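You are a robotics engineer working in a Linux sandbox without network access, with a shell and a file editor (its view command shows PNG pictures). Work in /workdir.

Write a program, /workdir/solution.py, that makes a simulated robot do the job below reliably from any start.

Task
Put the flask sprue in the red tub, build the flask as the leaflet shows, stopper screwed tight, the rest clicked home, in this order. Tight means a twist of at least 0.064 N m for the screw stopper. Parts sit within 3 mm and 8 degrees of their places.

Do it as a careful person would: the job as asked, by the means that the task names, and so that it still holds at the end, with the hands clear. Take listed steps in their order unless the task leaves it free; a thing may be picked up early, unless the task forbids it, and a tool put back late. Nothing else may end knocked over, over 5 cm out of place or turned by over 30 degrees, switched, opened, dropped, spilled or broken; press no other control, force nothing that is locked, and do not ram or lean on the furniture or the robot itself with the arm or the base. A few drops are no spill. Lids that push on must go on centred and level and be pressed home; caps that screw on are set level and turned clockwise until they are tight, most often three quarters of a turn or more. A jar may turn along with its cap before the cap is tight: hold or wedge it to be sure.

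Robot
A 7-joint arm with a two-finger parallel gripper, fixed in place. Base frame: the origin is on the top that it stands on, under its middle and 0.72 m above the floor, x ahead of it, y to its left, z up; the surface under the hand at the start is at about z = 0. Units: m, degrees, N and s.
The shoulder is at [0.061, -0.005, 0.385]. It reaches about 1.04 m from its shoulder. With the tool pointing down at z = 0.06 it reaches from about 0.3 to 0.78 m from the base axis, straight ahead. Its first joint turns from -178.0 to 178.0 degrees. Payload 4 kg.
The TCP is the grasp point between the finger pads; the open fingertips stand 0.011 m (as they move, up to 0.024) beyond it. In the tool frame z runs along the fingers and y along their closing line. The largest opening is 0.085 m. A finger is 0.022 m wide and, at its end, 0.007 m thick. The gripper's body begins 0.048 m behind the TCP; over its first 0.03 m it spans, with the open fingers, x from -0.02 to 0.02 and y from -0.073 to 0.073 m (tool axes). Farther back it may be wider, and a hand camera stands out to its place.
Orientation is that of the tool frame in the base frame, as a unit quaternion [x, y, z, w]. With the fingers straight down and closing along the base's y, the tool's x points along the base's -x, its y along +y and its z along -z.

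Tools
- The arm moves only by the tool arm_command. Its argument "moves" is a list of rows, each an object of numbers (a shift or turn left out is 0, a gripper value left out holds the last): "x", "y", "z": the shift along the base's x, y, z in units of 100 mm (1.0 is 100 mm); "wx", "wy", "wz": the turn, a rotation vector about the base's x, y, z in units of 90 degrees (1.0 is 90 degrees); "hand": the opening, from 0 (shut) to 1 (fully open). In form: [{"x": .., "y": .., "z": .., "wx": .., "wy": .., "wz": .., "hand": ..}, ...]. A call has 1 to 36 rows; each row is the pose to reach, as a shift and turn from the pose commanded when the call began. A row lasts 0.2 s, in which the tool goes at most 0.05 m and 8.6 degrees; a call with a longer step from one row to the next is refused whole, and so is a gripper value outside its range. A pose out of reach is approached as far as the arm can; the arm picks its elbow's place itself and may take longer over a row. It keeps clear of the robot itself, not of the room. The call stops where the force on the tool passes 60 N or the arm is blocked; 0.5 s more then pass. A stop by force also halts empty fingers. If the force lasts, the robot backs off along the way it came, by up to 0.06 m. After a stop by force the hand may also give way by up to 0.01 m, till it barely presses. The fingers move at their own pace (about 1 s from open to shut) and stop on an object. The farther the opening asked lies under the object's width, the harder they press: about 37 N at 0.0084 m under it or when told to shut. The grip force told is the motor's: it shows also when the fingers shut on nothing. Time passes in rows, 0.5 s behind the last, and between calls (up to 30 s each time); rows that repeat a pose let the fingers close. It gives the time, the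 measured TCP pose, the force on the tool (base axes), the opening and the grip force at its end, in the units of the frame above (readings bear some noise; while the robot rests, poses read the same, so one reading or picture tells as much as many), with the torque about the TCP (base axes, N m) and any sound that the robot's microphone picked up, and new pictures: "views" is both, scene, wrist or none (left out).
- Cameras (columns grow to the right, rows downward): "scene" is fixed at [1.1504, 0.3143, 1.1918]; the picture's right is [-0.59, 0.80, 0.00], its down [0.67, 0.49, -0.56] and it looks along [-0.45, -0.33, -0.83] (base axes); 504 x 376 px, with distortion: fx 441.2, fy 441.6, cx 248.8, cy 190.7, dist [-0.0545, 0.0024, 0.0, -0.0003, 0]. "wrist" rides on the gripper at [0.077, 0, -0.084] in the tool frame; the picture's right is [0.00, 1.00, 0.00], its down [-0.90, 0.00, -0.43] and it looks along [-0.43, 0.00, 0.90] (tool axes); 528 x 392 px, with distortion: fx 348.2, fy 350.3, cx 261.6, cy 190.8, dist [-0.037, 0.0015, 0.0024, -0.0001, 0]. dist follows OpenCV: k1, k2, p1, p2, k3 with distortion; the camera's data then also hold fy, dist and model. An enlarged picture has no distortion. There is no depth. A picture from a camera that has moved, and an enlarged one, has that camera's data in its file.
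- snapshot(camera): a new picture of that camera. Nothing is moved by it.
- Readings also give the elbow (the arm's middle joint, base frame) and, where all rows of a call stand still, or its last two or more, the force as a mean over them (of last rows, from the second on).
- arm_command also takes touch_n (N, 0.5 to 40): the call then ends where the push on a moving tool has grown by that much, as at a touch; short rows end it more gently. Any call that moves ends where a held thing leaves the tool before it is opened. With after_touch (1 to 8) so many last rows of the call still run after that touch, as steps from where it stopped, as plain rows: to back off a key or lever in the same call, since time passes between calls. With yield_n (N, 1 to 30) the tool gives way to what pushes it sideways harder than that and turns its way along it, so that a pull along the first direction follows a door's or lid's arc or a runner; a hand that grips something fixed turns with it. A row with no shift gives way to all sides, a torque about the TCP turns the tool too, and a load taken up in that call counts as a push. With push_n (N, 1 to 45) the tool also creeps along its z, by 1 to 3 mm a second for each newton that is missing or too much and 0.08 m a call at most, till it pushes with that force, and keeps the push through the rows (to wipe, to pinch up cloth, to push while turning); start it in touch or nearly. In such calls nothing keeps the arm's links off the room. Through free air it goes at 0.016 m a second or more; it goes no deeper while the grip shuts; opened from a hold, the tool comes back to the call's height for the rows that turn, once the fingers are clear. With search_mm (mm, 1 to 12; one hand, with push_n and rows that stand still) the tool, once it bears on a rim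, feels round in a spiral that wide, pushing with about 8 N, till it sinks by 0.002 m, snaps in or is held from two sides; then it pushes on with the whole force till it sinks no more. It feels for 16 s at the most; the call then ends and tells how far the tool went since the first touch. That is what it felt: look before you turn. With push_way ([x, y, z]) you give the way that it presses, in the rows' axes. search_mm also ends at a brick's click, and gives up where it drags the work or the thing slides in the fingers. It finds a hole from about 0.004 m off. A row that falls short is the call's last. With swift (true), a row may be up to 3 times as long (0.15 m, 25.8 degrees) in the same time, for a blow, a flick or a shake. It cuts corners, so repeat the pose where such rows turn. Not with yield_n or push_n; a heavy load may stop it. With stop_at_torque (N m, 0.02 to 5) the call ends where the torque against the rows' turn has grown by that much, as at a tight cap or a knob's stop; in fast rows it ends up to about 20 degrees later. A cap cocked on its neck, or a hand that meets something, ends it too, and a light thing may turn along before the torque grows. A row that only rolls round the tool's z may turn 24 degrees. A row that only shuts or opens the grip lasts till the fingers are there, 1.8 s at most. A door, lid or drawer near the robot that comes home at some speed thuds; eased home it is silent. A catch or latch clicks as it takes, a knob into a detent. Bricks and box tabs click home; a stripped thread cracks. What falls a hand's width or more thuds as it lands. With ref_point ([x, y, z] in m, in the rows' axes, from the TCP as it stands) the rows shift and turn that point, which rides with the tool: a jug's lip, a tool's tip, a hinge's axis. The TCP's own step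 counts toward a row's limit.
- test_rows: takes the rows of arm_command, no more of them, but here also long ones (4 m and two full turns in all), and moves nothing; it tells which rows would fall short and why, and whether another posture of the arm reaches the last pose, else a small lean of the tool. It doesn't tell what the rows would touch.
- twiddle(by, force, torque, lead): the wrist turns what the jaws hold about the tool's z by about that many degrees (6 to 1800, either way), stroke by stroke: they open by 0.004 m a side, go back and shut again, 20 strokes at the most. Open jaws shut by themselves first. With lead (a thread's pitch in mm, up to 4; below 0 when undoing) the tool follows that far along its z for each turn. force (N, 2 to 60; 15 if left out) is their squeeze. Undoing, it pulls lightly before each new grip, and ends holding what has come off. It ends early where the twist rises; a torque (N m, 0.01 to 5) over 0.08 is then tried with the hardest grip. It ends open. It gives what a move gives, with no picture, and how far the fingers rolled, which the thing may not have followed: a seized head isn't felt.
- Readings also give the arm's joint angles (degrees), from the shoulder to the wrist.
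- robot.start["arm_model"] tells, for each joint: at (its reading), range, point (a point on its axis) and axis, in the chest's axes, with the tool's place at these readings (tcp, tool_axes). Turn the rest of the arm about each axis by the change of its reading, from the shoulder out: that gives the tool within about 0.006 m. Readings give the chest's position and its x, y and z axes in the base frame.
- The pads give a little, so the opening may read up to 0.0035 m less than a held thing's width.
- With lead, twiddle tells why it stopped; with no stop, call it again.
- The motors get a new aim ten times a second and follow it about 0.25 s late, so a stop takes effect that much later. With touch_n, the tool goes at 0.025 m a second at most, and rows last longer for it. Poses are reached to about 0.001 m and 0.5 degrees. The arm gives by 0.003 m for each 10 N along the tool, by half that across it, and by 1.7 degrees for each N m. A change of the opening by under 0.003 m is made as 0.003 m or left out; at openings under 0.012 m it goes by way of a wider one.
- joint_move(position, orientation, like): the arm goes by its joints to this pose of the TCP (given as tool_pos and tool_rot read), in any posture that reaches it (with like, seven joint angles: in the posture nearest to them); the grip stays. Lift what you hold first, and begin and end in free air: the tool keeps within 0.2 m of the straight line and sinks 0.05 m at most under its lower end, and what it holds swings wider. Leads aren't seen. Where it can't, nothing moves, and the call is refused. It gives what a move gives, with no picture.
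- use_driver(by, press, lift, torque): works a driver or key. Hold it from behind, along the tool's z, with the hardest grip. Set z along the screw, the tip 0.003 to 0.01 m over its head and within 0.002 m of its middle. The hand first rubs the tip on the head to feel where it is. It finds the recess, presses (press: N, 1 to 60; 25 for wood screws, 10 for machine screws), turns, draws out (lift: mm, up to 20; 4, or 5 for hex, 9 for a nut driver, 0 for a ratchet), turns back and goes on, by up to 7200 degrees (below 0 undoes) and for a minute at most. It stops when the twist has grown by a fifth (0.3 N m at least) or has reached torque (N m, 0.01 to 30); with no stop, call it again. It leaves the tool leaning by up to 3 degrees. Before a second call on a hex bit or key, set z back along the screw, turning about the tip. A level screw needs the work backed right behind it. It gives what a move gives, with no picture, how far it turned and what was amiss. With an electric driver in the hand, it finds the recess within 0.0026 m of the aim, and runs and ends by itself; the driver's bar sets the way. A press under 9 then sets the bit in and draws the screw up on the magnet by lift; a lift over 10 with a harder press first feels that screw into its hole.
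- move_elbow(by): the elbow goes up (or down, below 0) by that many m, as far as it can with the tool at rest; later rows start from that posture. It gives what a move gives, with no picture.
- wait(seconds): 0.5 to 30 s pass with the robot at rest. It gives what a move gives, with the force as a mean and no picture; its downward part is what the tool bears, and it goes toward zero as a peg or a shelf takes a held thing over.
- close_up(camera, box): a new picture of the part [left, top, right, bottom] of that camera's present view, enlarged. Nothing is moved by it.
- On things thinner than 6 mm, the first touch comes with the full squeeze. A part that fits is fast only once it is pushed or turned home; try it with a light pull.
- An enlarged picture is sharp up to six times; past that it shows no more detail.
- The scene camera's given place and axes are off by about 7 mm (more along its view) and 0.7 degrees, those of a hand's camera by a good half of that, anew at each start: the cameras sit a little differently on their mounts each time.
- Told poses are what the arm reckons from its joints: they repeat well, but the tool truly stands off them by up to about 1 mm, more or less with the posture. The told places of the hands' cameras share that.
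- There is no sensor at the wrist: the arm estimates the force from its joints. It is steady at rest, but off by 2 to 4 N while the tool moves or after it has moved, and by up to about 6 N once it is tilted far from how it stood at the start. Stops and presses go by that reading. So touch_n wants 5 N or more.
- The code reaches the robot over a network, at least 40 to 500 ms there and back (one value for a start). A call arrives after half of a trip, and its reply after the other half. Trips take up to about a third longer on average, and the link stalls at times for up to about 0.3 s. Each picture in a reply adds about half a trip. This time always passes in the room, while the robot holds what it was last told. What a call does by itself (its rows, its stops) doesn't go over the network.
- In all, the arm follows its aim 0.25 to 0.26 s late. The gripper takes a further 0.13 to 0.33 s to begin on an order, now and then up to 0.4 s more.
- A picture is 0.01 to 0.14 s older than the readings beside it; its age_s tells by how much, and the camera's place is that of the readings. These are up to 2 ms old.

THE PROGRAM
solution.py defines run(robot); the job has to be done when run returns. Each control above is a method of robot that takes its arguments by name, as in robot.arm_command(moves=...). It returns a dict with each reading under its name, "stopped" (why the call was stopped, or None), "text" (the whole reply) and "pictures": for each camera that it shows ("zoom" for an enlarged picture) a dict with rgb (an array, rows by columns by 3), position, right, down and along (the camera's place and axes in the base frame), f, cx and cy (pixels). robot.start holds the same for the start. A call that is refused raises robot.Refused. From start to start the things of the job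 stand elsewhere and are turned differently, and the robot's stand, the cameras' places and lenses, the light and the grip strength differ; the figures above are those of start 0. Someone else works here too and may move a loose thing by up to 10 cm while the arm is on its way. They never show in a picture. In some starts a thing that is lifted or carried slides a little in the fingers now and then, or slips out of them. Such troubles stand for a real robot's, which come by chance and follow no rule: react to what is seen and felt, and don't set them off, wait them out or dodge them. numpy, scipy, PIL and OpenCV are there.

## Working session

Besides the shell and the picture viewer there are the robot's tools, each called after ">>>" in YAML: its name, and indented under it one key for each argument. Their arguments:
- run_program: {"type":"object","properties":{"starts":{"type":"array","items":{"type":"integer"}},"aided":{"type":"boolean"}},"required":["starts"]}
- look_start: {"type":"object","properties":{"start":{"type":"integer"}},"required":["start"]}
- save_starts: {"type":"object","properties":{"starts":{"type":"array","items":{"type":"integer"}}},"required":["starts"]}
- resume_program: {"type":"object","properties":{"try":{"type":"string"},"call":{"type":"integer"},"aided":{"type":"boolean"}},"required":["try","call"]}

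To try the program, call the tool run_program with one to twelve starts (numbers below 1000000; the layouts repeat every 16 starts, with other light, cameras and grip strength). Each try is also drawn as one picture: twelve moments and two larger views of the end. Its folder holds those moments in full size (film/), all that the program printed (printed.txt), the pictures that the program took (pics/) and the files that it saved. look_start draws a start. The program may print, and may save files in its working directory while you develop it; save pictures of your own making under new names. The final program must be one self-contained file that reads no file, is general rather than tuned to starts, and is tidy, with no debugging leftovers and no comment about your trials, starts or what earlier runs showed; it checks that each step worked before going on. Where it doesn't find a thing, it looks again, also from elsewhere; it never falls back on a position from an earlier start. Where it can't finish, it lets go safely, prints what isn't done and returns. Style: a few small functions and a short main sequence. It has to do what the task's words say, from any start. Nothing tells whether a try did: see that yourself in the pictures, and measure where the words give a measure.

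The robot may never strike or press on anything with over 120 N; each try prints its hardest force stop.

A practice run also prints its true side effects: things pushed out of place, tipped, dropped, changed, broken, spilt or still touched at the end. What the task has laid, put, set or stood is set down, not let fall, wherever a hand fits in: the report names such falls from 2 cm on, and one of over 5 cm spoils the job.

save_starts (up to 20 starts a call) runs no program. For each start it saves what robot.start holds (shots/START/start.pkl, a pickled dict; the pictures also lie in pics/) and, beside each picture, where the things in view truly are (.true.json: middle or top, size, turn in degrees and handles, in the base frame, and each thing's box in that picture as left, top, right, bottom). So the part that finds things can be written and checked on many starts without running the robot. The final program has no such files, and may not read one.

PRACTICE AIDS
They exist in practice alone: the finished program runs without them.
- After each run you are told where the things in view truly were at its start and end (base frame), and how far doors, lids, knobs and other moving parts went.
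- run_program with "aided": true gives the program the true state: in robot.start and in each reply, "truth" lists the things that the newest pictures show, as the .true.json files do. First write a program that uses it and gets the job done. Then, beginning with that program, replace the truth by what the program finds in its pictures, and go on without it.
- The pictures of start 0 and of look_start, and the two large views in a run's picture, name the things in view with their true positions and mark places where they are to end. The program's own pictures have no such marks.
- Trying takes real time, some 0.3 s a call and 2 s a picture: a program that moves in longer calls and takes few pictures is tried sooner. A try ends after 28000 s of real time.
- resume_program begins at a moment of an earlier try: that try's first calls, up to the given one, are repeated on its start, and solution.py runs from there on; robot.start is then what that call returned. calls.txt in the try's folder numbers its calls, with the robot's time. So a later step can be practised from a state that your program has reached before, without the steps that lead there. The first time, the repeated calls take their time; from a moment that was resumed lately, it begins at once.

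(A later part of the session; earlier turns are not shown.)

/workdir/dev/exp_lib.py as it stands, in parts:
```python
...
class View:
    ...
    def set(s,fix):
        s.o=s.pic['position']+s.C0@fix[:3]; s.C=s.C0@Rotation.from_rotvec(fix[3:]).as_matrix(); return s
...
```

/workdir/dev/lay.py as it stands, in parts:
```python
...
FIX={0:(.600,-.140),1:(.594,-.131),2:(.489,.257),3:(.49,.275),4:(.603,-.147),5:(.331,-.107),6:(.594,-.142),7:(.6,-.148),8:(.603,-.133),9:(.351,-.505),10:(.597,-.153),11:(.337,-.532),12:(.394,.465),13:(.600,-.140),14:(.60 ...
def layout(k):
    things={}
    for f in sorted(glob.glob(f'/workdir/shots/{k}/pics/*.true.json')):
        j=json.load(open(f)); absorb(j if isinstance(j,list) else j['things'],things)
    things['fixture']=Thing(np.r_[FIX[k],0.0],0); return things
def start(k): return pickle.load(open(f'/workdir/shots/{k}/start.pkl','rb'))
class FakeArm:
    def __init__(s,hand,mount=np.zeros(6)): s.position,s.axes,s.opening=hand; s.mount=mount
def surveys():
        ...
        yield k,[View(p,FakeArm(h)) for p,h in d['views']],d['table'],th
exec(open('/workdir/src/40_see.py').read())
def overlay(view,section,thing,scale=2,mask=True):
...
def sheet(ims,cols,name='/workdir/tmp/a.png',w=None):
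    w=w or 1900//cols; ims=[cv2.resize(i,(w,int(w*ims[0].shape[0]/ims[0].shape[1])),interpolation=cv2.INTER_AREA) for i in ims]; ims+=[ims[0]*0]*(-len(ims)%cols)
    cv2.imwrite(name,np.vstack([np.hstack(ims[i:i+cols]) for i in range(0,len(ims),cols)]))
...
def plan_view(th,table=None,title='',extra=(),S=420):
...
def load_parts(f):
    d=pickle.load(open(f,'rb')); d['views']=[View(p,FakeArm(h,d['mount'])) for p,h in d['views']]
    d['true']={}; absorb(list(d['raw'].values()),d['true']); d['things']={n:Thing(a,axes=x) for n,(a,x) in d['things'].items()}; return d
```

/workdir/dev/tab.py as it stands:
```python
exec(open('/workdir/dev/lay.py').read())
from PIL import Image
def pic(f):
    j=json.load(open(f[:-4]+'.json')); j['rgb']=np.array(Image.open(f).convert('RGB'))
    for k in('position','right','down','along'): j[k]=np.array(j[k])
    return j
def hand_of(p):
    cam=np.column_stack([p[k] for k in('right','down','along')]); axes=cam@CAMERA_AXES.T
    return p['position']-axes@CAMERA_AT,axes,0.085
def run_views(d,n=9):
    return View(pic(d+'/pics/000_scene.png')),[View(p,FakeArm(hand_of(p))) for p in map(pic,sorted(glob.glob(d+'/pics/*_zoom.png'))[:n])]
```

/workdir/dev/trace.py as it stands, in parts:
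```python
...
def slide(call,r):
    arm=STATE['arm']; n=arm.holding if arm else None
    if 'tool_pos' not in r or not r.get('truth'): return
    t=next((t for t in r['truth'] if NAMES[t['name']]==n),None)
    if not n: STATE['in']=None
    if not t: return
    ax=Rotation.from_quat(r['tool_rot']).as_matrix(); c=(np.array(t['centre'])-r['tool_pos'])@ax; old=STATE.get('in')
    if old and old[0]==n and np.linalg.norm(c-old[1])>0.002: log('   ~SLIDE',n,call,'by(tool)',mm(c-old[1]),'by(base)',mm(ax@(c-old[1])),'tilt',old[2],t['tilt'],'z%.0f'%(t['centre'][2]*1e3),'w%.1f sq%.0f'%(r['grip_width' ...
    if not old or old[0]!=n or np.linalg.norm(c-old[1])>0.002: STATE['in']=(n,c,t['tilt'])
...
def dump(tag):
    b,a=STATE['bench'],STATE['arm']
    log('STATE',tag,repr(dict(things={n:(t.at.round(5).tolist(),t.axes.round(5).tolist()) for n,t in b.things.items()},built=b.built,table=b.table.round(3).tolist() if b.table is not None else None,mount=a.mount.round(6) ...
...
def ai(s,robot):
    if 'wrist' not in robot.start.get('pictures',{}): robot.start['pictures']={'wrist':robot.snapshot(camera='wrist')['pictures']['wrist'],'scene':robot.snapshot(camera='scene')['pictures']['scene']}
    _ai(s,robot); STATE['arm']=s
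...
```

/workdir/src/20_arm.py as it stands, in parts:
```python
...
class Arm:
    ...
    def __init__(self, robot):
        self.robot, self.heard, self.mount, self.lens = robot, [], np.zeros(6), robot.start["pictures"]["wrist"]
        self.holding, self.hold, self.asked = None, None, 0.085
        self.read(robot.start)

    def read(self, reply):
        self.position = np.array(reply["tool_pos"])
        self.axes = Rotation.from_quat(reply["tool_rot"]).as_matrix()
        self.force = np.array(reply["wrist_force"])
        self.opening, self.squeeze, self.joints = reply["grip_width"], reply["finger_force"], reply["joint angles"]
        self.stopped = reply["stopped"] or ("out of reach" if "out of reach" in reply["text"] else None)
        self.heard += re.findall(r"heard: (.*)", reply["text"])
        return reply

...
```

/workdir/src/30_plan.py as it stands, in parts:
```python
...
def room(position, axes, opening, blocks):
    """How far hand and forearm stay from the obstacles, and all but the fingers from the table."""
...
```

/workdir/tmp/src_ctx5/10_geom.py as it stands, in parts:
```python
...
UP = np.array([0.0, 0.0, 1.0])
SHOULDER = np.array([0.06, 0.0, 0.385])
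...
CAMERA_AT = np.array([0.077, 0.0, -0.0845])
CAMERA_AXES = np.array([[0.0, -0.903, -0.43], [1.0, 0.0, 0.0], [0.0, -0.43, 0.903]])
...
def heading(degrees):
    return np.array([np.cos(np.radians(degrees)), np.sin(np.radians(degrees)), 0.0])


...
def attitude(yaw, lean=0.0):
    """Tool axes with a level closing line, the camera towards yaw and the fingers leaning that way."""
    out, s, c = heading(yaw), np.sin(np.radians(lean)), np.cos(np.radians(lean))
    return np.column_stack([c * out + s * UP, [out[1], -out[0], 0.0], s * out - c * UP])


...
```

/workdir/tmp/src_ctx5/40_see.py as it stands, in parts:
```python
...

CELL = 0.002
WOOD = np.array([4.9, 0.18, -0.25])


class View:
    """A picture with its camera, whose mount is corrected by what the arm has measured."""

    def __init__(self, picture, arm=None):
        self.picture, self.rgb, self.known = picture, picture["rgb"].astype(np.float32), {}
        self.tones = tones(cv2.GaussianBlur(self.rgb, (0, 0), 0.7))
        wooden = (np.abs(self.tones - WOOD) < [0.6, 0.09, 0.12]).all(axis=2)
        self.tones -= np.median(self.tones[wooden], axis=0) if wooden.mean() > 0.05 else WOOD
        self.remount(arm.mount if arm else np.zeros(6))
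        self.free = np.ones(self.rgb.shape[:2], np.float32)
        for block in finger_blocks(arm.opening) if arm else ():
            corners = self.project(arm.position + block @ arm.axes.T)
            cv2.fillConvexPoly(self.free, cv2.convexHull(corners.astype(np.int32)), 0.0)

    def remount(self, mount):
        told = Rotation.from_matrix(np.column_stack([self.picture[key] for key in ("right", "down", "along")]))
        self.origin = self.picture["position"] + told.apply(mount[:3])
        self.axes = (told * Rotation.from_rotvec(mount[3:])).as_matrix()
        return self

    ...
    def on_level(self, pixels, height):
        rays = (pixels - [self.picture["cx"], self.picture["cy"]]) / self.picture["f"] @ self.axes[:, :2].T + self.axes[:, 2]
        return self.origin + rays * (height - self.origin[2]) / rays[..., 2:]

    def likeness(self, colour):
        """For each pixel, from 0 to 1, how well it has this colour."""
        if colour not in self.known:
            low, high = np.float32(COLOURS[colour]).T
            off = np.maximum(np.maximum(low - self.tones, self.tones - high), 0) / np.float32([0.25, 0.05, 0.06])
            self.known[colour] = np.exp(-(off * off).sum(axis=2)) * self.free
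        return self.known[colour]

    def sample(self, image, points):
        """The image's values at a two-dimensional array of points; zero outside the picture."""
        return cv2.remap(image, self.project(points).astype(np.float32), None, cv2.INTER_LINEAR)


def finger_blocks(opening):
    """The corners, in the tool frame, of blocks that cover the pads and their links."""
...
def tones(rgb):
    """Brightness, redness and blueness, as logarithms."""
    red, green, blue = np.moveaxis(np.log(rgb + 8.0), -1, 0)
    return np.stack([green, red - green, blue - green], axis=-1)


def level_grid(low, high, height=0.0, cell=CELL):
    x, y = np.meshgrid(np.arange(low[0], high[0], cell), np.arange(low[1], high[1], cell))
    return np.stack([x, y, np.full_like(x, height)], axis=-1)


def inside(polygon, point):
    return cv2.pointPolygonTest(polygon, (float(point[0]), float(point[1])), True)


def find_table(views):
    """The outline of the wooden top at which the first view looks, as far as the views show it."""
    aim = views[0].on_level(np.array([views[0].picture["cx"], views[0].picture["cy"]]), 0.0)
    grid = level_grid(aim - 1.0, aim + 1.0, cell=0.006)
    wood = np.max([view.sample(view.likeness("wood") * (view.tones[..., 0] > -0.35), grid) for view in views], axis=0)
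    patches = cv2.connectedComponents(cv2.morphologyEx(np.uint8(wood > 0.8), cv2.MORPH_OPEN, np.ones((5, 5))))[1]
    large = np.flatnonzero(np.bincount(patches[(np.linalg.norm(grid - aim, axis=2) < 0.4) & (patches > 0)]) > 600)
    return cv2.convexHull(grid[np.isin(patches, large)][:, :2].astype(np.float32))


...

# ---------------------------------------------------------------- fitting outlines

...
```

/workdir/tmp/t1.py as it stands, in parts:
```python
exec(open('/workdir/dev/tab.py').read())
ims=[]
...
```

```bash
cd /workdir && cat > tmp/t2.py <<'EOF'
exec(open('/workdir/dev/tab.py').read())
ims=[]
for k in range(1000,1040):
    s=start(k); p=s['pictures']['wrist']; im=p['rgb'][:,:,::-1].copy(); cv2.putText(im,f'{k} L{k%16}',(5,30),0,1,(0,255,255),2); ims.append(im)
    if k<1016: print(k%16,np.round(s['tool_pos'],3),np.round(s['tool_rot'],2),FIX[k%16],np.round(s['joint angles']))
sheet(ims,8)
EOF
python tmp/t2.py
```

```text
8 [ 0.507 -0.196  0.342] [ 0.  1. -0.  0.] (0.603, -0.133) [  -1.   30.   37.   84.  -18.   72. -141.]
9 [ 0.209 -0.409  0.316] [-0.  1.  0.  0.] (0.351, -0.505) [ -68.   22.    3.   96.   -1.   62. -108.]
10 [ 0.287 -0.408  0.339] [0. 1. 0. 0.] (0.597, -0.153) [ -59.   25.    3.   88.   -2.   68. -118.]
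11 [ 0.402 -0.224  0.416] [0. 1. 0. 0.] (0.337, -0.532) [ -13.   14.   27.   89.   -7.   78. -140.]
12 [0.141 0.407 0.261] [-0.  1.  0.  0.] (0.394, 0.465) [ 72.  24.  -9. 105.   5.  51.  97.]
13 [ 0.415 -0.351  0.403] [0. 1. 0. 0.] (0.6, -0.14) [ -35.   27.   16.   73.   -7.   82. -129.]
14 [0.378 0.276 0.316] [0. 1. 0. 0.] (0.601, 0.252) [ 31.  21. -13.  98.   5.  61. 134.]
15 [ 0.353 -0.318  0.278] [ 0.  1.  0. -0.] (0.58, -0.144) [ -44.   24.    5.  100.   -2.   55. -130.]
0 [ 0.495 -0.117  0.347] [-0.  1.  0. -0.] (0.6, -0.14) [  20.   28.   54.   91.  -24.   73. -142.]
1 [0.537 0.082 0.331] [0. 1. 0. 0.] (0.594, -0.131) [-22.  39. -57.  84.  33.  75. 143.]
2 [0.299 0.346 0.319] [-0.  1.  0.  0.] (0.489, 0.257) [ 50.  20.  -6.  99.   3.  61. 122.]
3 [ 0.477 -0.003  0.418] [0. 1. 0. 0.] (0.49, 0.275) [-135.  -47.  -78.   85.  -47.  102. -131.]
4 [ 0.54  -0.062  0.279] [0. 1. 0. 0.] (0.603, -0.147) [  20.   35.   45.   91.  -27.   65. -149.]
5 [0.514 0.137 0.3  ] [-0.  1.  0.  0.] (0.331, -0.107) [-13.  37. -50.  89.  30.  68. 137.]
6 [0.526 0.139 0.416] [0. 1. 0. 0.] (0.594, -0.142) [-12.  33. -52.  72.  25.  87. 143.]
7 [0.481 0.118 0.318] [0. 1. 0. 0.] (0.6, -0.148) [-20.  33. -55.  94.  28.  68. 138.]
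```

View /workdir/tmp/a.png

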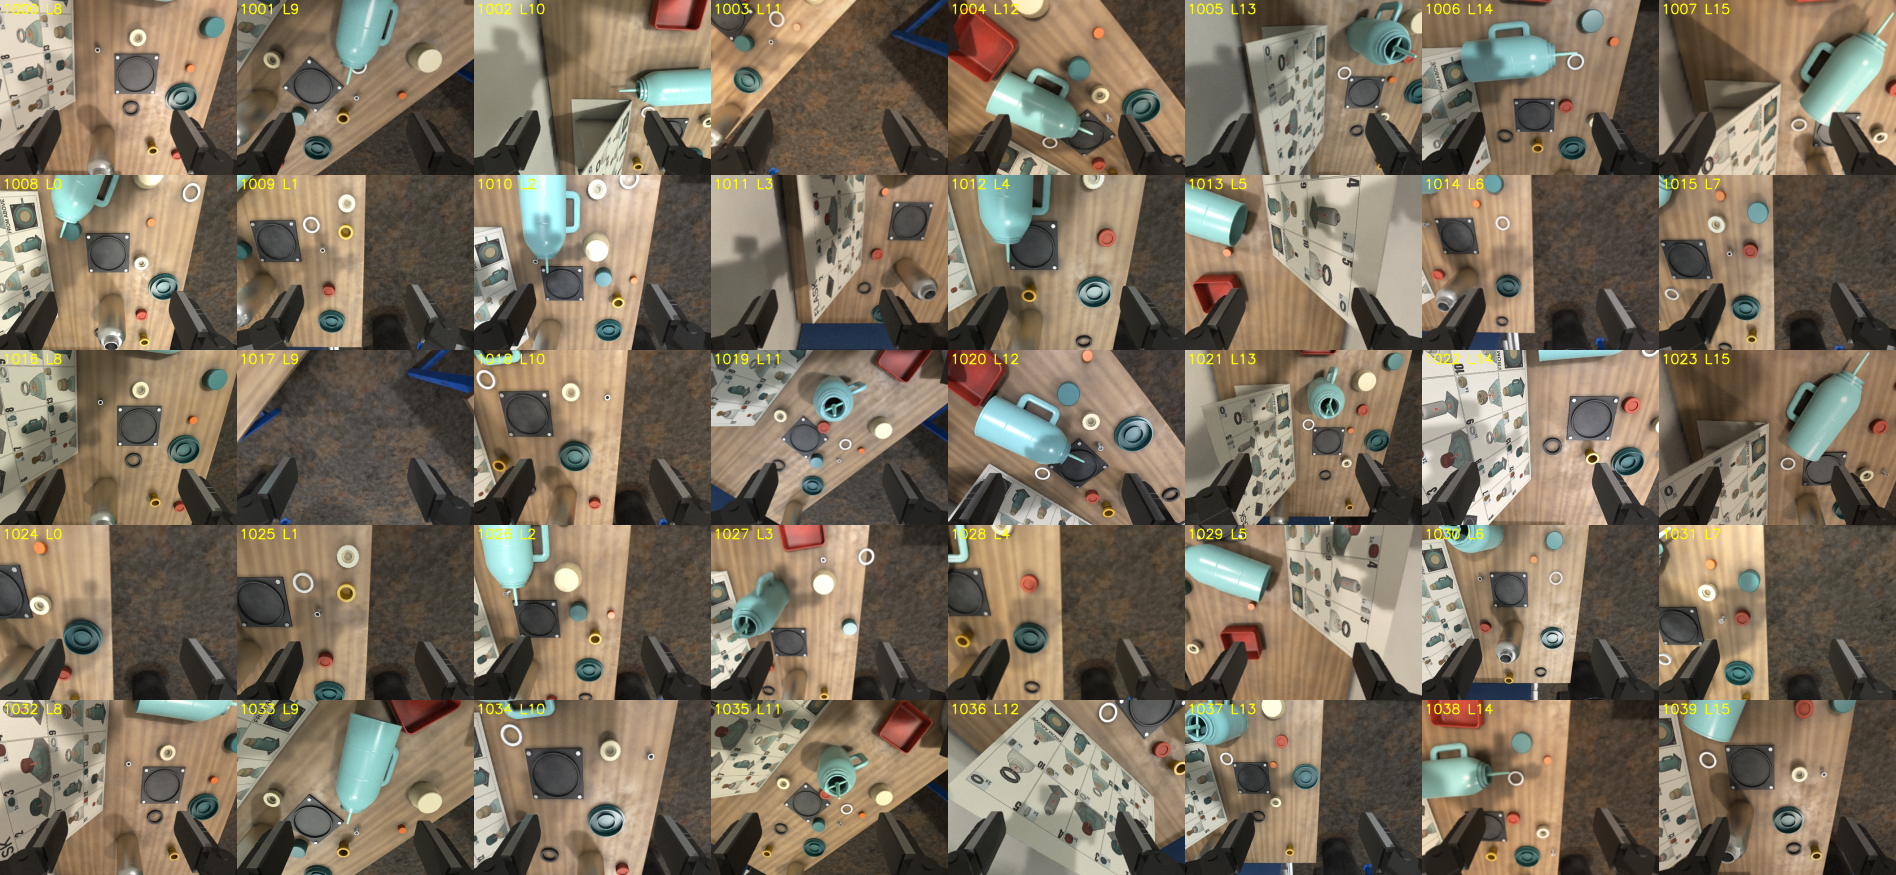

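```bash
cd /workdir && cat > tmp/t2.py <<'EOF'
exec(open('/workdir/dev/tab.py').read())
ims=[]
for k in range(1000,1040):
    s=start(k); p=s['pictures']['scene']; im=p['rgb'][:,:,::-1].copy(); cv2.putText(im,f'{k} L{k%16}',(5,30),0,1,(0,255,255),2); cv2.circle(im,(int(p['cx']),int(p['cy'])),8,(255,0,255),3); ims.append(im)
    v=View(p); aim=v.on_level(np.array([p['cx'],p['cy']]),0.0)
    print(k,k%16,'aim-fix',np.round(aim[:2]-FIX[k%16],2),np.round(s['joint angles']).astype(int),np.round(s['tool_pos'],2)) if abs(s['joint angles'][2])>50 or k<1016 else 0
sheet(ims,8)
EOF
python tmp/t2.py
```

```text
1000 8 aim-fix [-0.18  0.02] [  -1   30   37   84  -18   72 -141] [ 0.51 -0.2   0.34]
1001 9 aim-fix [-0.01 -0.08] [ -68   22    3   96   -1   62 -108] [ 0.21 -0.41  0.32]
1002 10 aim-fix [-0.01 -0.06] [ -59   25    3   88   -2   68 -118] [ 0.29 -0.41  0.34]
1003 11 aim-fix [-0.03 -0.08] [ -13   14   27   89   -7   78 -140] [ 0.4  -0.22  0.42]
1004 12 aim-fix [-0.13 -0.07] [ 72  24  -9 105   5  51  97] [0.14 0.41 0.26]
1005 13 aim-fix [ 0.04 -0.1 ] [ -35   27   16   73   -7   82 -129] [ 0.41 -0.35  0.4 ]
1006 14 aim-fix [-0.14  0.06] [ 31  21 -13  98   5  61 134] [0.38 0.28 0.32]
1007 15 aim-fix [-0.11  0.07] [ -44   24    5  100   -2   55 -130] [ 0.35 -0.32  0.28]
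1008 0 aim-fix [-0.1  -0.05] [  20   28   54   91  -24   73 -142] [ 0.5  -0.12  0.35]
1009 1 aim-fix [-0.01 -0.01] [-22  39 -57  84  33  75 143] [0.54 0.08 0.33]
1010 2 aim-fix [-0.09  0.06] [ 50  20  -6  99   3  61 122] [0.3  0.35 0.32]
1011 3 aim-fix [-0.15  0.04] [-135  -47  -78   85  -47  102 -131] [ 0.48 -0.    0.42]
1012 4 aim-fix [-0.08  0.02] [  20   35   45   91  -27   65 -149] [ 0.54 -0.06  0.28]
1013 5 aim-fix [ 0.02 -0.09] [-13  37 -50  89  30  68 137] [0.51 0.14 0.3 ]
1014 6 aim-fix [0.07 0.06] [-12  33 -52  72  25  87 143] [0.53 0.14 0.42]
1015 7 aim-fix [-0.13 -0.05] [-20  33 -55  94  28  68 138] [0.48 0.12 0.32]
1017 9 aim-fix [-0.08  0.13] [  22   27   56   94  -24   72 -142] [ 0.48 -0.11  0.35]
1018 10 aim-fix [-0.08  0.06] [-29  40 -57  86  34  73 148] [0.54 0.03 0.31]
1024 0 aim-fix [-0.08 -0.05] [-13  47 -51  84  38  68 136] [0.56 0.13 0.25]
1025 1 aim-fix [-0.09 -0.03] [-22  44 -54  91  38  65 139] [0.54 0.08 0.25]
1028 4 aim-fix [-0.12 -0.01] [-16  45 -56  84  38  72 136] [0.55 0.12 0.28]
1029 5 aim-fix [-0.01 -0.06] [-26  33 -62  92  30  74 139] [0.48 0.1  0.35]
1037 13 aim-fix [-0.16 -0.02] [-42  38 -92  84  39  95 134] [0.46 0.05 0.44]
1039 15 aim-fix [0.1  0.01] [  24   35   52   88  -28   71 -147] [ 0.54 -0.07  0.31]
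```

View /workdir/tmp/a.png

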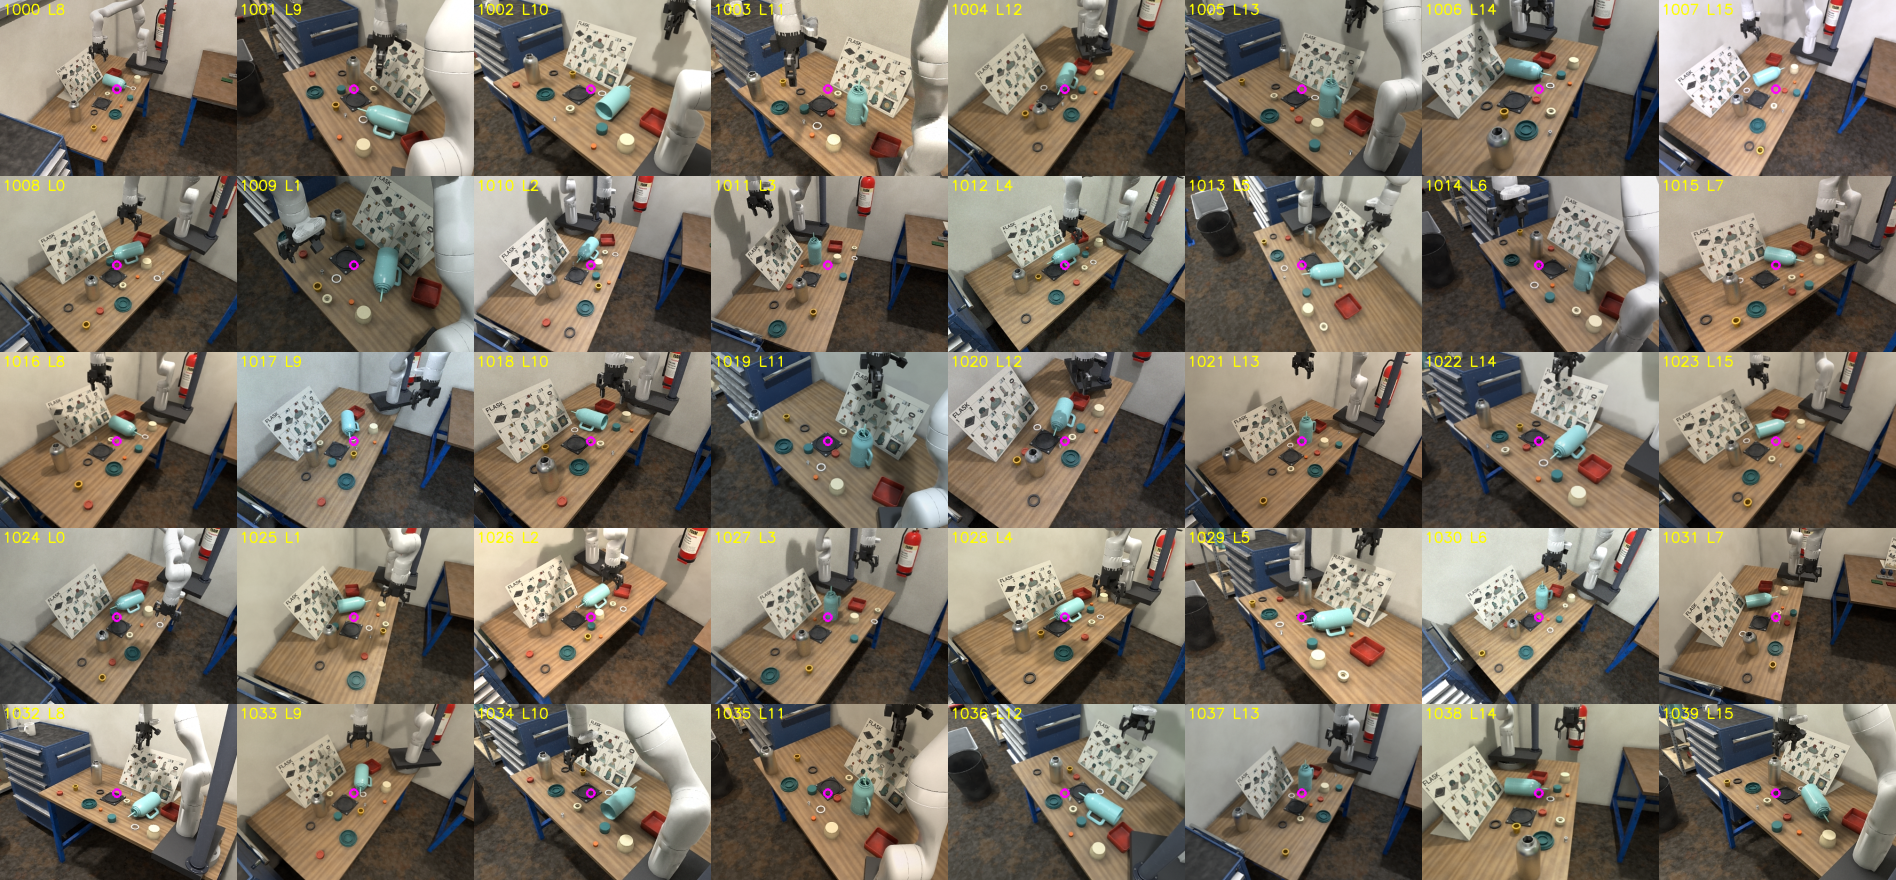

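```bash
cd /workdir; cat > tmp/t3.py <<'EOF'
exec(open('/workdir/dev/tab.py').read())
def mode(t,start,width):
    t=t.reshape(-1,3)[::7]; m=np.array(start,float)
    for w in width:
        sel=(np.abs(t-m)<w).all(1)
        if sel.mean()<0.02: return m*np.nan,0
        m=np.median(t[sel],0)
    return m,sel.mean()
W=[[0.6,0.15,0.2],[0.5,.09,.12],[0.45,.06,.08],[0.45,.06,.08]]
seen=set()
for d in sorted(glob.glob('/workdir/runs/04[2-6]_start*')):
    k=int(d.split('start')[1])
    if k in seen: continue
    seen.add(k)
    fs=sorted(glob.glob(d+'/pics/*_zoom.png'))[:9]
    if len(fs)<9: continue
    ms=[mode(tones(cv2.GaussianBlur(pic(f)['rgb'].astype('f4'),(0,0),.7)),WOOD,W) for f in fs]
    M=np.array([m for m,_ in ms]); med=np.nanmedian(M,0)
    print(k,np.round(med,2),'dev lo',np.round(np.nanmin(M,0)-med,2),'hi',np.round(np.nanmax(M,0)-med,2),'share',np.round([s for _,s in ms],2).min())
M=[]
for k in list(range(16))+list(range(1000,1040)):
    p=start(k)['pictures']['wrist']; m,s=mode(tones(cv2.GaussianBlur(p['rgb'].astype('f4'),(0,0),.7)),WOOD,W); M.append(np.r_[k,m,s])
M=np.array(M); np.set_printoptions(suppress=True,linewidth=200)
for c in (1,2,3):
    o=np.argsort(M[:,c]); print(np.round(M[o[:4]],2).tolist(),np.round(M[o[-4:]],2).tolist())
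EOF
python tmp/t3.py
```

```text
0 [ 5.    0.19 -0.25] dev lo [-0.11 -0.14 -0.01] hi [0.09 0.01 0.13] share 0.24
13 [ 5.03  0.14 -0.28] dev lo [-0.19 -0.01 -0.02] hi [0.11 0.01 0.02] share 0.27
8 [ 4.98  0.2  -0.24] dev lo [-0.13 -0.   -0.01] hi [0.1  0.01 0.  ] share 0.26
1 [ 5.06  0.17 -0.24] dev lo [-0.14 -0.01 -0.01] hi [0.03 0.01 0.01] share 0.22
10 [ 4.98  0.17 -0.23] dev lo [-0.17 -0.14 -0.01] hi [0.19 0.01 0.14] share 0.3
2 [ 4.93  0.16 -0.21] dev lo [-0.11 -0.01 -0.01] hi [0.07 0.01 0.01] share 0.24
3 [ 4.95  0.18 -0.26] dev lo [-0.07 -0.15 -0.01] hi [0.23 0.01 0.14] share 0.33
5 [ 4.85  0.15 -0.21] dev lo [-0.04 -0.01 -0.01] hi [0.16 0.   0.01] share 0.2
9 [ 4.97  0.14 -0.23] dev lo [-0.1  -0.   -0.02] hi [0.12 0.01 0.01] share 0.3
33 [ 5.06  0.16 -0.2 ] dev lo [-0.07 -0.   -0.01] hi [0.08 0.   0.  ] share 0.23
35 [ 5.04  0.16 -0.22] dev lo [-0.17 -0.   -0.01] hi [0.04 0.01 0.01] share 0.22
36 [ 4.93  0.22 -0.21] dev lo [-0.09 -0.01 -0.01] hi [0.11 0.   0.01] share 0.25
38 [ 5.05  0.14 -0.17] dev lo [-0.16 -0.01 -0.01] hi [0.11 0.   0.03] share 0.23
39 [ 4.97  0.12 -0.18] dev lo [-0.11 -0.   -0.02] hi [0.06 0.01 0.01] share 0.32
40 [ 5.19  0.16 -0.22] dev lo [-0.48 -0.01 -0.01] hi [0.12 0.01 0.  ] share 0.2
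41 [ 5.06  0.16 -0.21] dev lo [-0.12 -0.13 -0.03] hi [0.12 0.01 0.11] share 0.34
43 [ 5.02  0.19 -0.25] dev lo [-0.12 -0.14 -0.01] hi [0.17 0.   0.13] share 0.29
44 [ 5.15  0.16 -0.19] dev lo [-0.75 -0.12 -0.05] hi [0.12 0.02 0.09] share 0.22
45 [ 4.96  0.09 -0.14] dev lo [-0.1  -0.01 -0.02] hi [0.1  0.01 0.01] share 0.24
46 [ 4.96  0.2  -0.21] dev lo [-0.14 -0.14 -0.01] hi [0.15 0.01 0.13] share 0.26
47 [ 4.95  0.22 -0.26] dev lo [-0.12 -0.01 -0.02] hi [0.11 0.01 0.01] share 0.28
[[1014.0, 4.32, 0.1, -0.1, 0.43], [1028.0, 4.34, 0.11, -0.18, 0.4], [1024.0, 4.37, 0.08, -0.11, 0.4], [1.0, 4.4, 0.12, -0.19, 0.41]] [[1010.0, 5.15, 0.15, -0.18, 0.36], [1022.0, 5.16, 0.15, -0.16, 0.38], [1013.0, 5.23, 0.04, -0.1, 0.43], [1029.0, 5.27, 0.05, -0.11, 0.36]]
[[1013.0, 5.23, 0.04, -0.1, 0.43], [1029.0, 5.27, 0.05, -0.11, 0.36], [15.0, 4.54, 0.05, -0.08, 0.44], [1011.0, 5.12, 0.06, -0.11, 0.4]] [[1007.0, 5.03, 0.21, -0.25, 0.33], [1023.0, 4.79, 0.21, -0.26, 0.39], [1004.0, 4.95, 0.21, -0.26, 0.38], [1038.0, 5.04, 0.23, -0.28, 0.32]]
[[1038.0, 5.04, 0.23, -0.28, 0.32], [1016.0, 4.98, 0.16, -0.27, 0.42], [1035.0, 5.01, 0.17, -0.27, 0.35], [1004.0, 4.95, 0.21, -0.26, 0.38]] [[1013.0, 5.23, 0.04, -0.1, 0.43], [15.0, 4.54, 0.05, -0.08, 0.44], [1017.0, 4.43, 0.06, -0.07, 0.56], [7.0, 4.56, 0.07, -0.07, 0.47]]
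```

```bash
cd /workdir && rm -rf tmp/src_ctx6 && cp -r src tmp/src_ctx6 && python - <<'EOF'
import re
p='/workdir/src/40_see.py'; s=open(p).read()
s=s.replace('''CELL = 0.002
WOOD = np.array([4.9, 0.18, -0.25])
''','''CELL = 0.002
''')
s=s.replace('''    def __init__(self, picture, arm=None):
        self.picture, self.rgb, self.known = picture, picture["rgb"].astype(np.float32), {}
        self.tones = tones(cv2.GaussianBlur(self.rgb, (0, 0), 0.7))
        wooden = (np.abs(self.tones - WOOD) < [0.6, 0.09, 0.12]).all(axis=2)
        self.tones -= np.median(self.tones[wooden], axis=0) if wooden.mean() > 0.05 else WOOD
        self.remount(arm.mount if arm else np.zeros(6))
        self.free = np.ones(self.rgb.shape[:2], np.float32)
        for block in finger_blocks(arm.opening) if arm else ():
''','''    def __init__(self, picture, arm):
        self.picture, self.rgb, self.known = picture, picture["rgb"].astype(np.float32), {}
        self.tones = tones(cv2.GaussianBlur(self.rgb, (0, 0), 0.7))
        arm.wood = wood_tone(self.tones) if arm.wood is None else arm.wood
        self.tones -= arm.wood
        self.remount(arm.mount)
        self.free = np.ones(self.rgb.shape[:2], np.float32)
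        for block in finger_blocks(arm.opening):
''')
s=s.replace('''def level_grid(''','''def wood_tone(picture):
    """The tones of the table in a picture of it: those of the warmest colour that fills much of its brighter half."""
    pixels = picture.reshape(-1, 3)
    bright = pixels[pixels[:, 0] > np.median(pixels[:, 0])]
    warm = np.array_split(bright[np.argsort(bright[:, 1] - bright[:, 2])], 5)[3]
    return np.median(pixels[(np.abs(pixels - np.median(warm, axis=0)) < [0.5, 0.06, 0.08]).all(axis=1)], axis=0)


def level_grid(''',1)
a=s.index('def find_table'); b=s.index('# ---------------------------------------------------------------- fitting')
s=s[:a]+'''def find_table(views, spot):
    """The outline of the wooden top round this spot, as far as the views show it."""
    grid = level_grid(spot - 0.9, spot + 0.9, cell=0.006)
    wood = np.max([view.sample(view.likeness("wood") * (view.tones[..., 0] > -0.35), grid) for view in views], axis=0)
    patches = cv2.connectedComponents(cv2.morphologyEx(np.uint8(wood > 0.8), cv2.MORPH_OPEN, np.ones((5, 5))))[1]
    large = np.flatnonzero(np.bincount(patches[(np.linalg.norm(grid - spot, axis=2) < 0.4) & (patches > 0)]) > 600)
    return cv2.convexHull(np.float32([spot, *grid[np.isin(patches, large)]])[:, :2].copy())


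def next_station(table, views, blocks):
    """The pose, high up and well within the table's edges, that shows the most of what these views show least."""
    cells = np.array([cell for cell in level_grid((-1, -1), (1, 1), cell=0.04).reshape(-1, 3)
                      if inside(table, cell) > -0.06 and 0.15 < np.linalg.norm(cell) < 1.05])

    def shows(origin, axes):
        seen = (cells - origin) @ axes
        across, down = np.abs(seen[:, 0] / seen[:, 2]), seen[:, 1] / seen[:, 2]
        return (across < 0.65) & (down > -0.5) & (down < np.where(across < 0.3, 0.5, 0.12))

    def merit(pose):
        eye = pose[0] + pose[1] @ CAMERA_AT
        again = any(np.linalg.norm(eye - view.origin) < 0.07 for view in views)
        return wanted @ shows(eye, pose[1] @ CAMERA_AXES) * (not again) + 2000 * min(inside(table, eye) - 0.15, 0.0)

    wanted = 0.25 ** sum(shows(view.origin, view.axes).astype(int) for view in views) * np.ones(len(cells))
    poses = [(SHOULDER * [1, 1, 0] + out * heading(swing) + 0.42 * UP, attitude(swing, lean))
             for out, lean in ((0.29, 0), (0.39, 15), (0.5, 20), (0.61, 20), (0.72, 25)) for swing in range(-150, 151, 6)]
    return next(pose for pose in sorted(poses, key=merit, reverse=True) if room(*pose, 0.085, blocks) > 0.035)


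'''+s[b:]
open(p,'w').write(s)
p='/workdir/src/20_arm.py'; s=open(p).read()
s=s.replace('''self.holding, self.hold, self.asked = None, None, 0.085''','''self.holding, self.hold, self.asked, self.wood = None, None, 0.085, None''')
open(p,'w').write(s)
p='/workdir/dev/lay.py'; s=open(p).read()
s=s.replace("def __init__(s,hand,mount=np.zeros(6)): s.position,s.axes,s.opening=hand; s.mount=mount","def __init__(s,hand,mount=np.zeros(6),wood=None): s.position,s.axes,s.opening=hand; s.mount=mount; s.wood=wood")
s=s.replace("d=pickle.load(open(f,'rb')); d['views']=[View(p,FakeArm(h,d['mount'])) for p,h in d['views']]","""d=pickle.load(open(f,'rb')); wood=d.get('wood')
    if wood is None: wood=np.median([wood_tone(tones(cv2.GaussianBlur(p['rgb'].astype('f4'),(0,0),.7))) for p,h in d['views']],axis=0)
    d['wood']=wood; d['views']=[View(p,FakeArm(h,d['mount'],wood)) for p,h in d['views']]""")
open(p,'w').write(s)
p='/workdir/dev/tab.py'; s=open(p).read()
s=s[:s.index('def run_views')]+'''def aim_of(p): return p['position']-p['along']*p['position'][2]/p['along'][2]
def run_views(d,n=9):
    ps=[pic(f) for f in sorted(glob.glob(d+'/pics/*_zoom.png'))[:n]]; aim=aim_of(pic(d+'/pics/000_scene.png'))
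    woods=np.array([wood_tone(tones(cv2.GaussianBlur(p['rgb'].astype('f4'),(0,0),.7))) for p in ps])
    near=np.argmin([np.linalg.norm(aim_of(p)-aim) for p in ps])
    return aim,[View(p,FakeArm(hand_of(p),wood=woods[near])) for p in ps],woods,near
'''
open(p,'w').write(s)
EOF
cat > tmp/t4.py <<'EOF'
exec(open('/workdir/dev/tab.py').read())
seen=set(); ims=[]; R={}
for d in sorted(glob.glob('/workdir/runs/04[0-6]_start*'))[::-1]:
    k=int(d.split('start')[1])
    if k in seen or len(glob.glob(d+'/pics/*_zoom.png'))<9: continue
    aim,vs,woods,near=run_views(d)
    if vs[0].picture['f']>400: continue
    seen.add(k)
    t=find_table(vs,aim); r=cv2.minAreaRect(t); R[k]=(cv2.boxPoints(r),aim)
    print(k,k%16,np.round(woods[near],2),'vs med',np.round(woods[near]-np.median(woods,0),2),'rect',np.round(sorted(r[1]),2),round(r[2]))
    ims.append(plan_view(layout(k%16),t,f'{k}',[aim],S=200))
pickle.dump(R,open('/workdir/tmp/rects.pkl','wb'))
sheet(ims,9)
EOF
python tmp/t4.py
```

```text
47 15 [ 4.94  0.22 -0.26] vs med [0. 0. 0.] rect [0.65 1.19] 90
46 14 [ 4.99  0.2  -0.21] vs med [ 0.05 -0.    0.  ] rect [0.64 1.19] 0
45 13 [ 4.96  0.08 -0.13] vs med [-0.   -0.01  0.01] rect [0.65 1.2 ] 0
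44 12 [ 5.19  0.18 -0.25] vs med [ 0.05 -0.   -0.02] rect [0.64 1.02] 45
43 11 [ 5.07  0.18 -0.23] vs med [ 0.11 -0.01  0.01] rect [0.64 1.19] 45
41 9 [ 5.15  0.16 -0.2 ] vs med [0.05 0.   0.  ] rect [0.64 1.19] 45
40 8 [ 5.3   0.16 -0.22] vs med [ 0.09 -0.    0.  ] rect [0.55 0.92] 0
39 7 [ 5.03  0.12 -0.17] vs med [ 0.04 -0.    0.01] rect [0.64 1.19] 0
38 6 [ 5.16  0.13 -0.16] vs med [ 0.1  -0.01  0.02] rect [0.65 0.94] 90
36 4 [ 5.02  0.21 -0.2 ] vs med [ 0.08 -0.    0.01] rect [0.65 1.19] 0
35 3 [ 5.05  0.16 -0.21] vs med [ 0.   -0.    0.01] rect [0.64 1.19] 90
33 1 [ 5.14  0.15 -0.2 ] vs med [ 0.08 -0.    0.  ] rect [0.62 0.92] 90Traceback (most recent call last):
  File "/workdir/tmp/t4.py", line 6, in <module>
    aim,vs,woods,near=run_views(d)
                      ~~~~~~~~~^^^
  File "<string>", line 12, in run_views
  File "<string>", line 4, in pic
FileNotFoundError: [Errno 2] No such file or directory: '/workdir/runs/044_start3/pics/000_scene.json'
```

View /workdir/tmp/a.png

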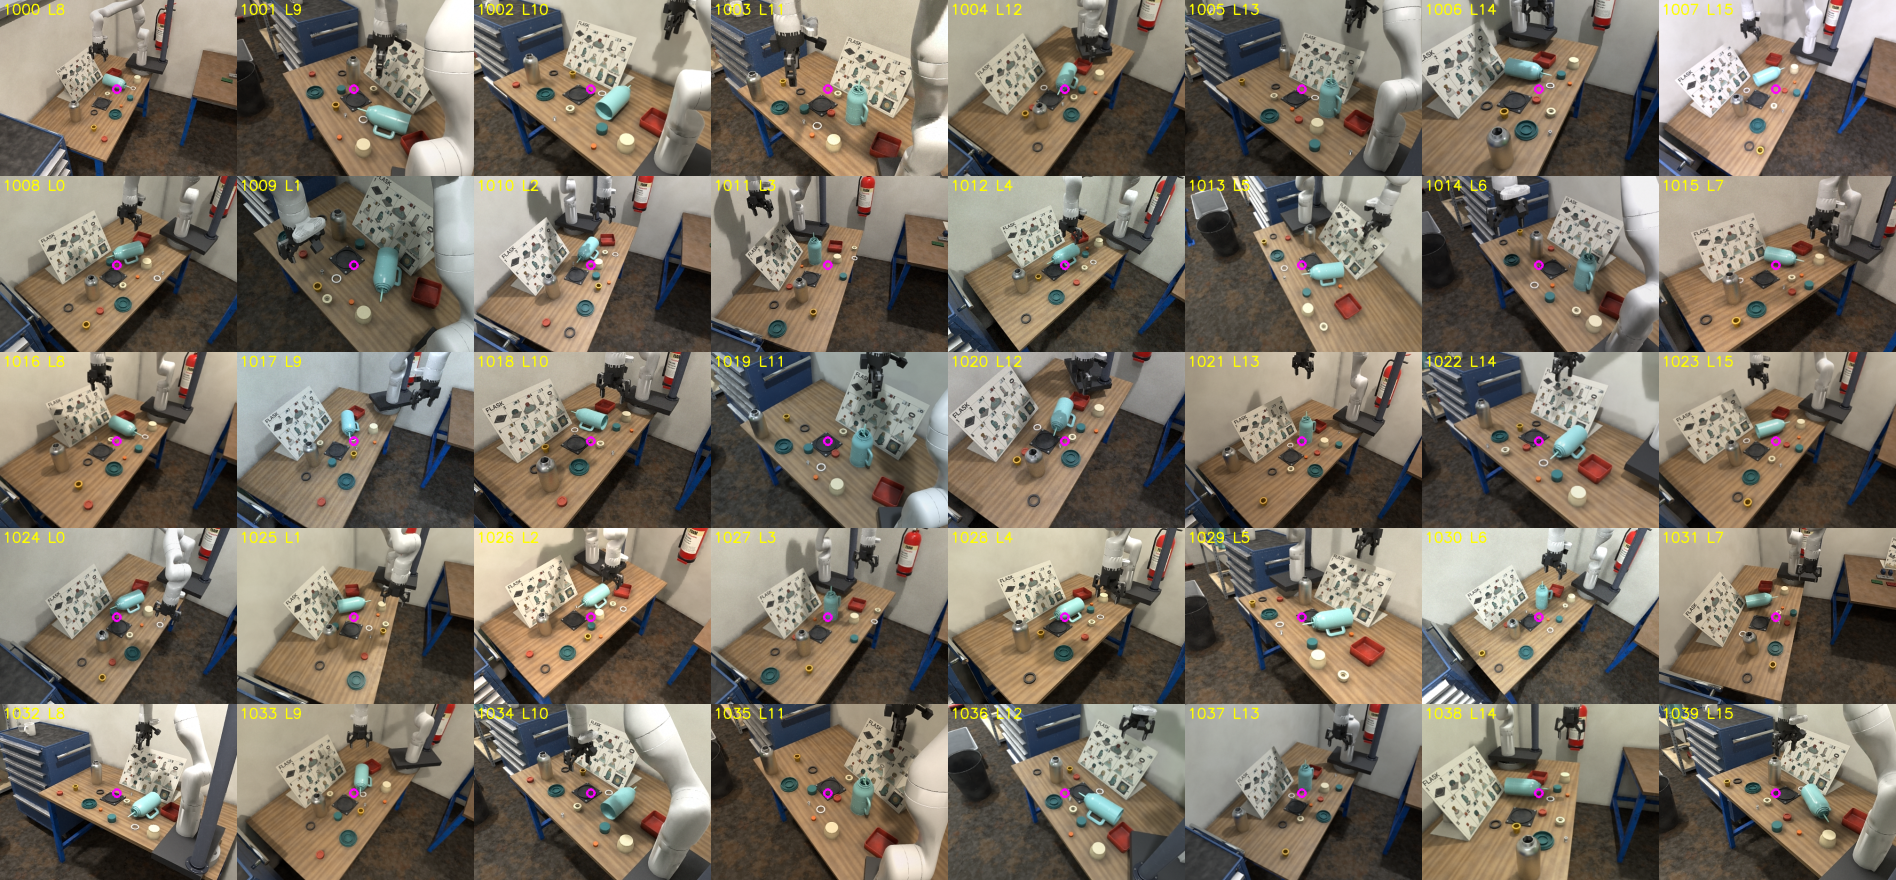

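```bash
cd /workdir && cat > tmp/t4.py <<'EOF'
exec(open('/workdir/dev/tab.py').read())
import os
seen=set(); ims=[]; R={}
for d in sorted(glob.glob('/workdir/runs/04[0-6]_start*'))[::-1]:
    k=int(d.split('start')[1])
    if k in seen or len(glob.glob(d+'/pics/*_zoom.png'))<9 or not os.path.exists(d+'/pics/000_scene.json'): continue
    aim,vs,woods,near=run_views(d)
    if vs[0].picture['f']>400: continue
    seen.add(k)
    t=find_table(vs,aim); r=cv2.minAreaRect(t); R[k]=(cv2.boxPoints(r),aim)
    grid=level_grid(aim-.9,aim+.9,cell=.006)
    b=np.max([v.sample(v.likeness('wood')*(v.tones[...,0]+1),grid) for v in vs],axis=0)
    im=cv2.applyColorMap(np.uint8(np.clip(b/1.3,0,1)*255),cv2.COLORMAP_TURBO); cv2.polylines(im,[np.int32((t.reshape(-1,2)-aim[:2]+.9)/.006)],True,(255,255,255),1); im=im[::-1].copy()
    cv2.putText(im,str(k),(5,25),0,.8,(255,255,255),2); ims.append(im)
pickle.dump(R,open('/workdir/tmp/rects.pkl','wb'))
sheet(ims,7)
print(cv2.applyColorMap(np.uint8([[255*.65/1.3,255*.5/1.3,255*.3/1.3]]),cv2.COLORMAP_TURBO))
EOF
python tmp/t4.py
```

```text
[[[ 61 253 161]
  [145 244  56]
  [247 173  51]]]
```

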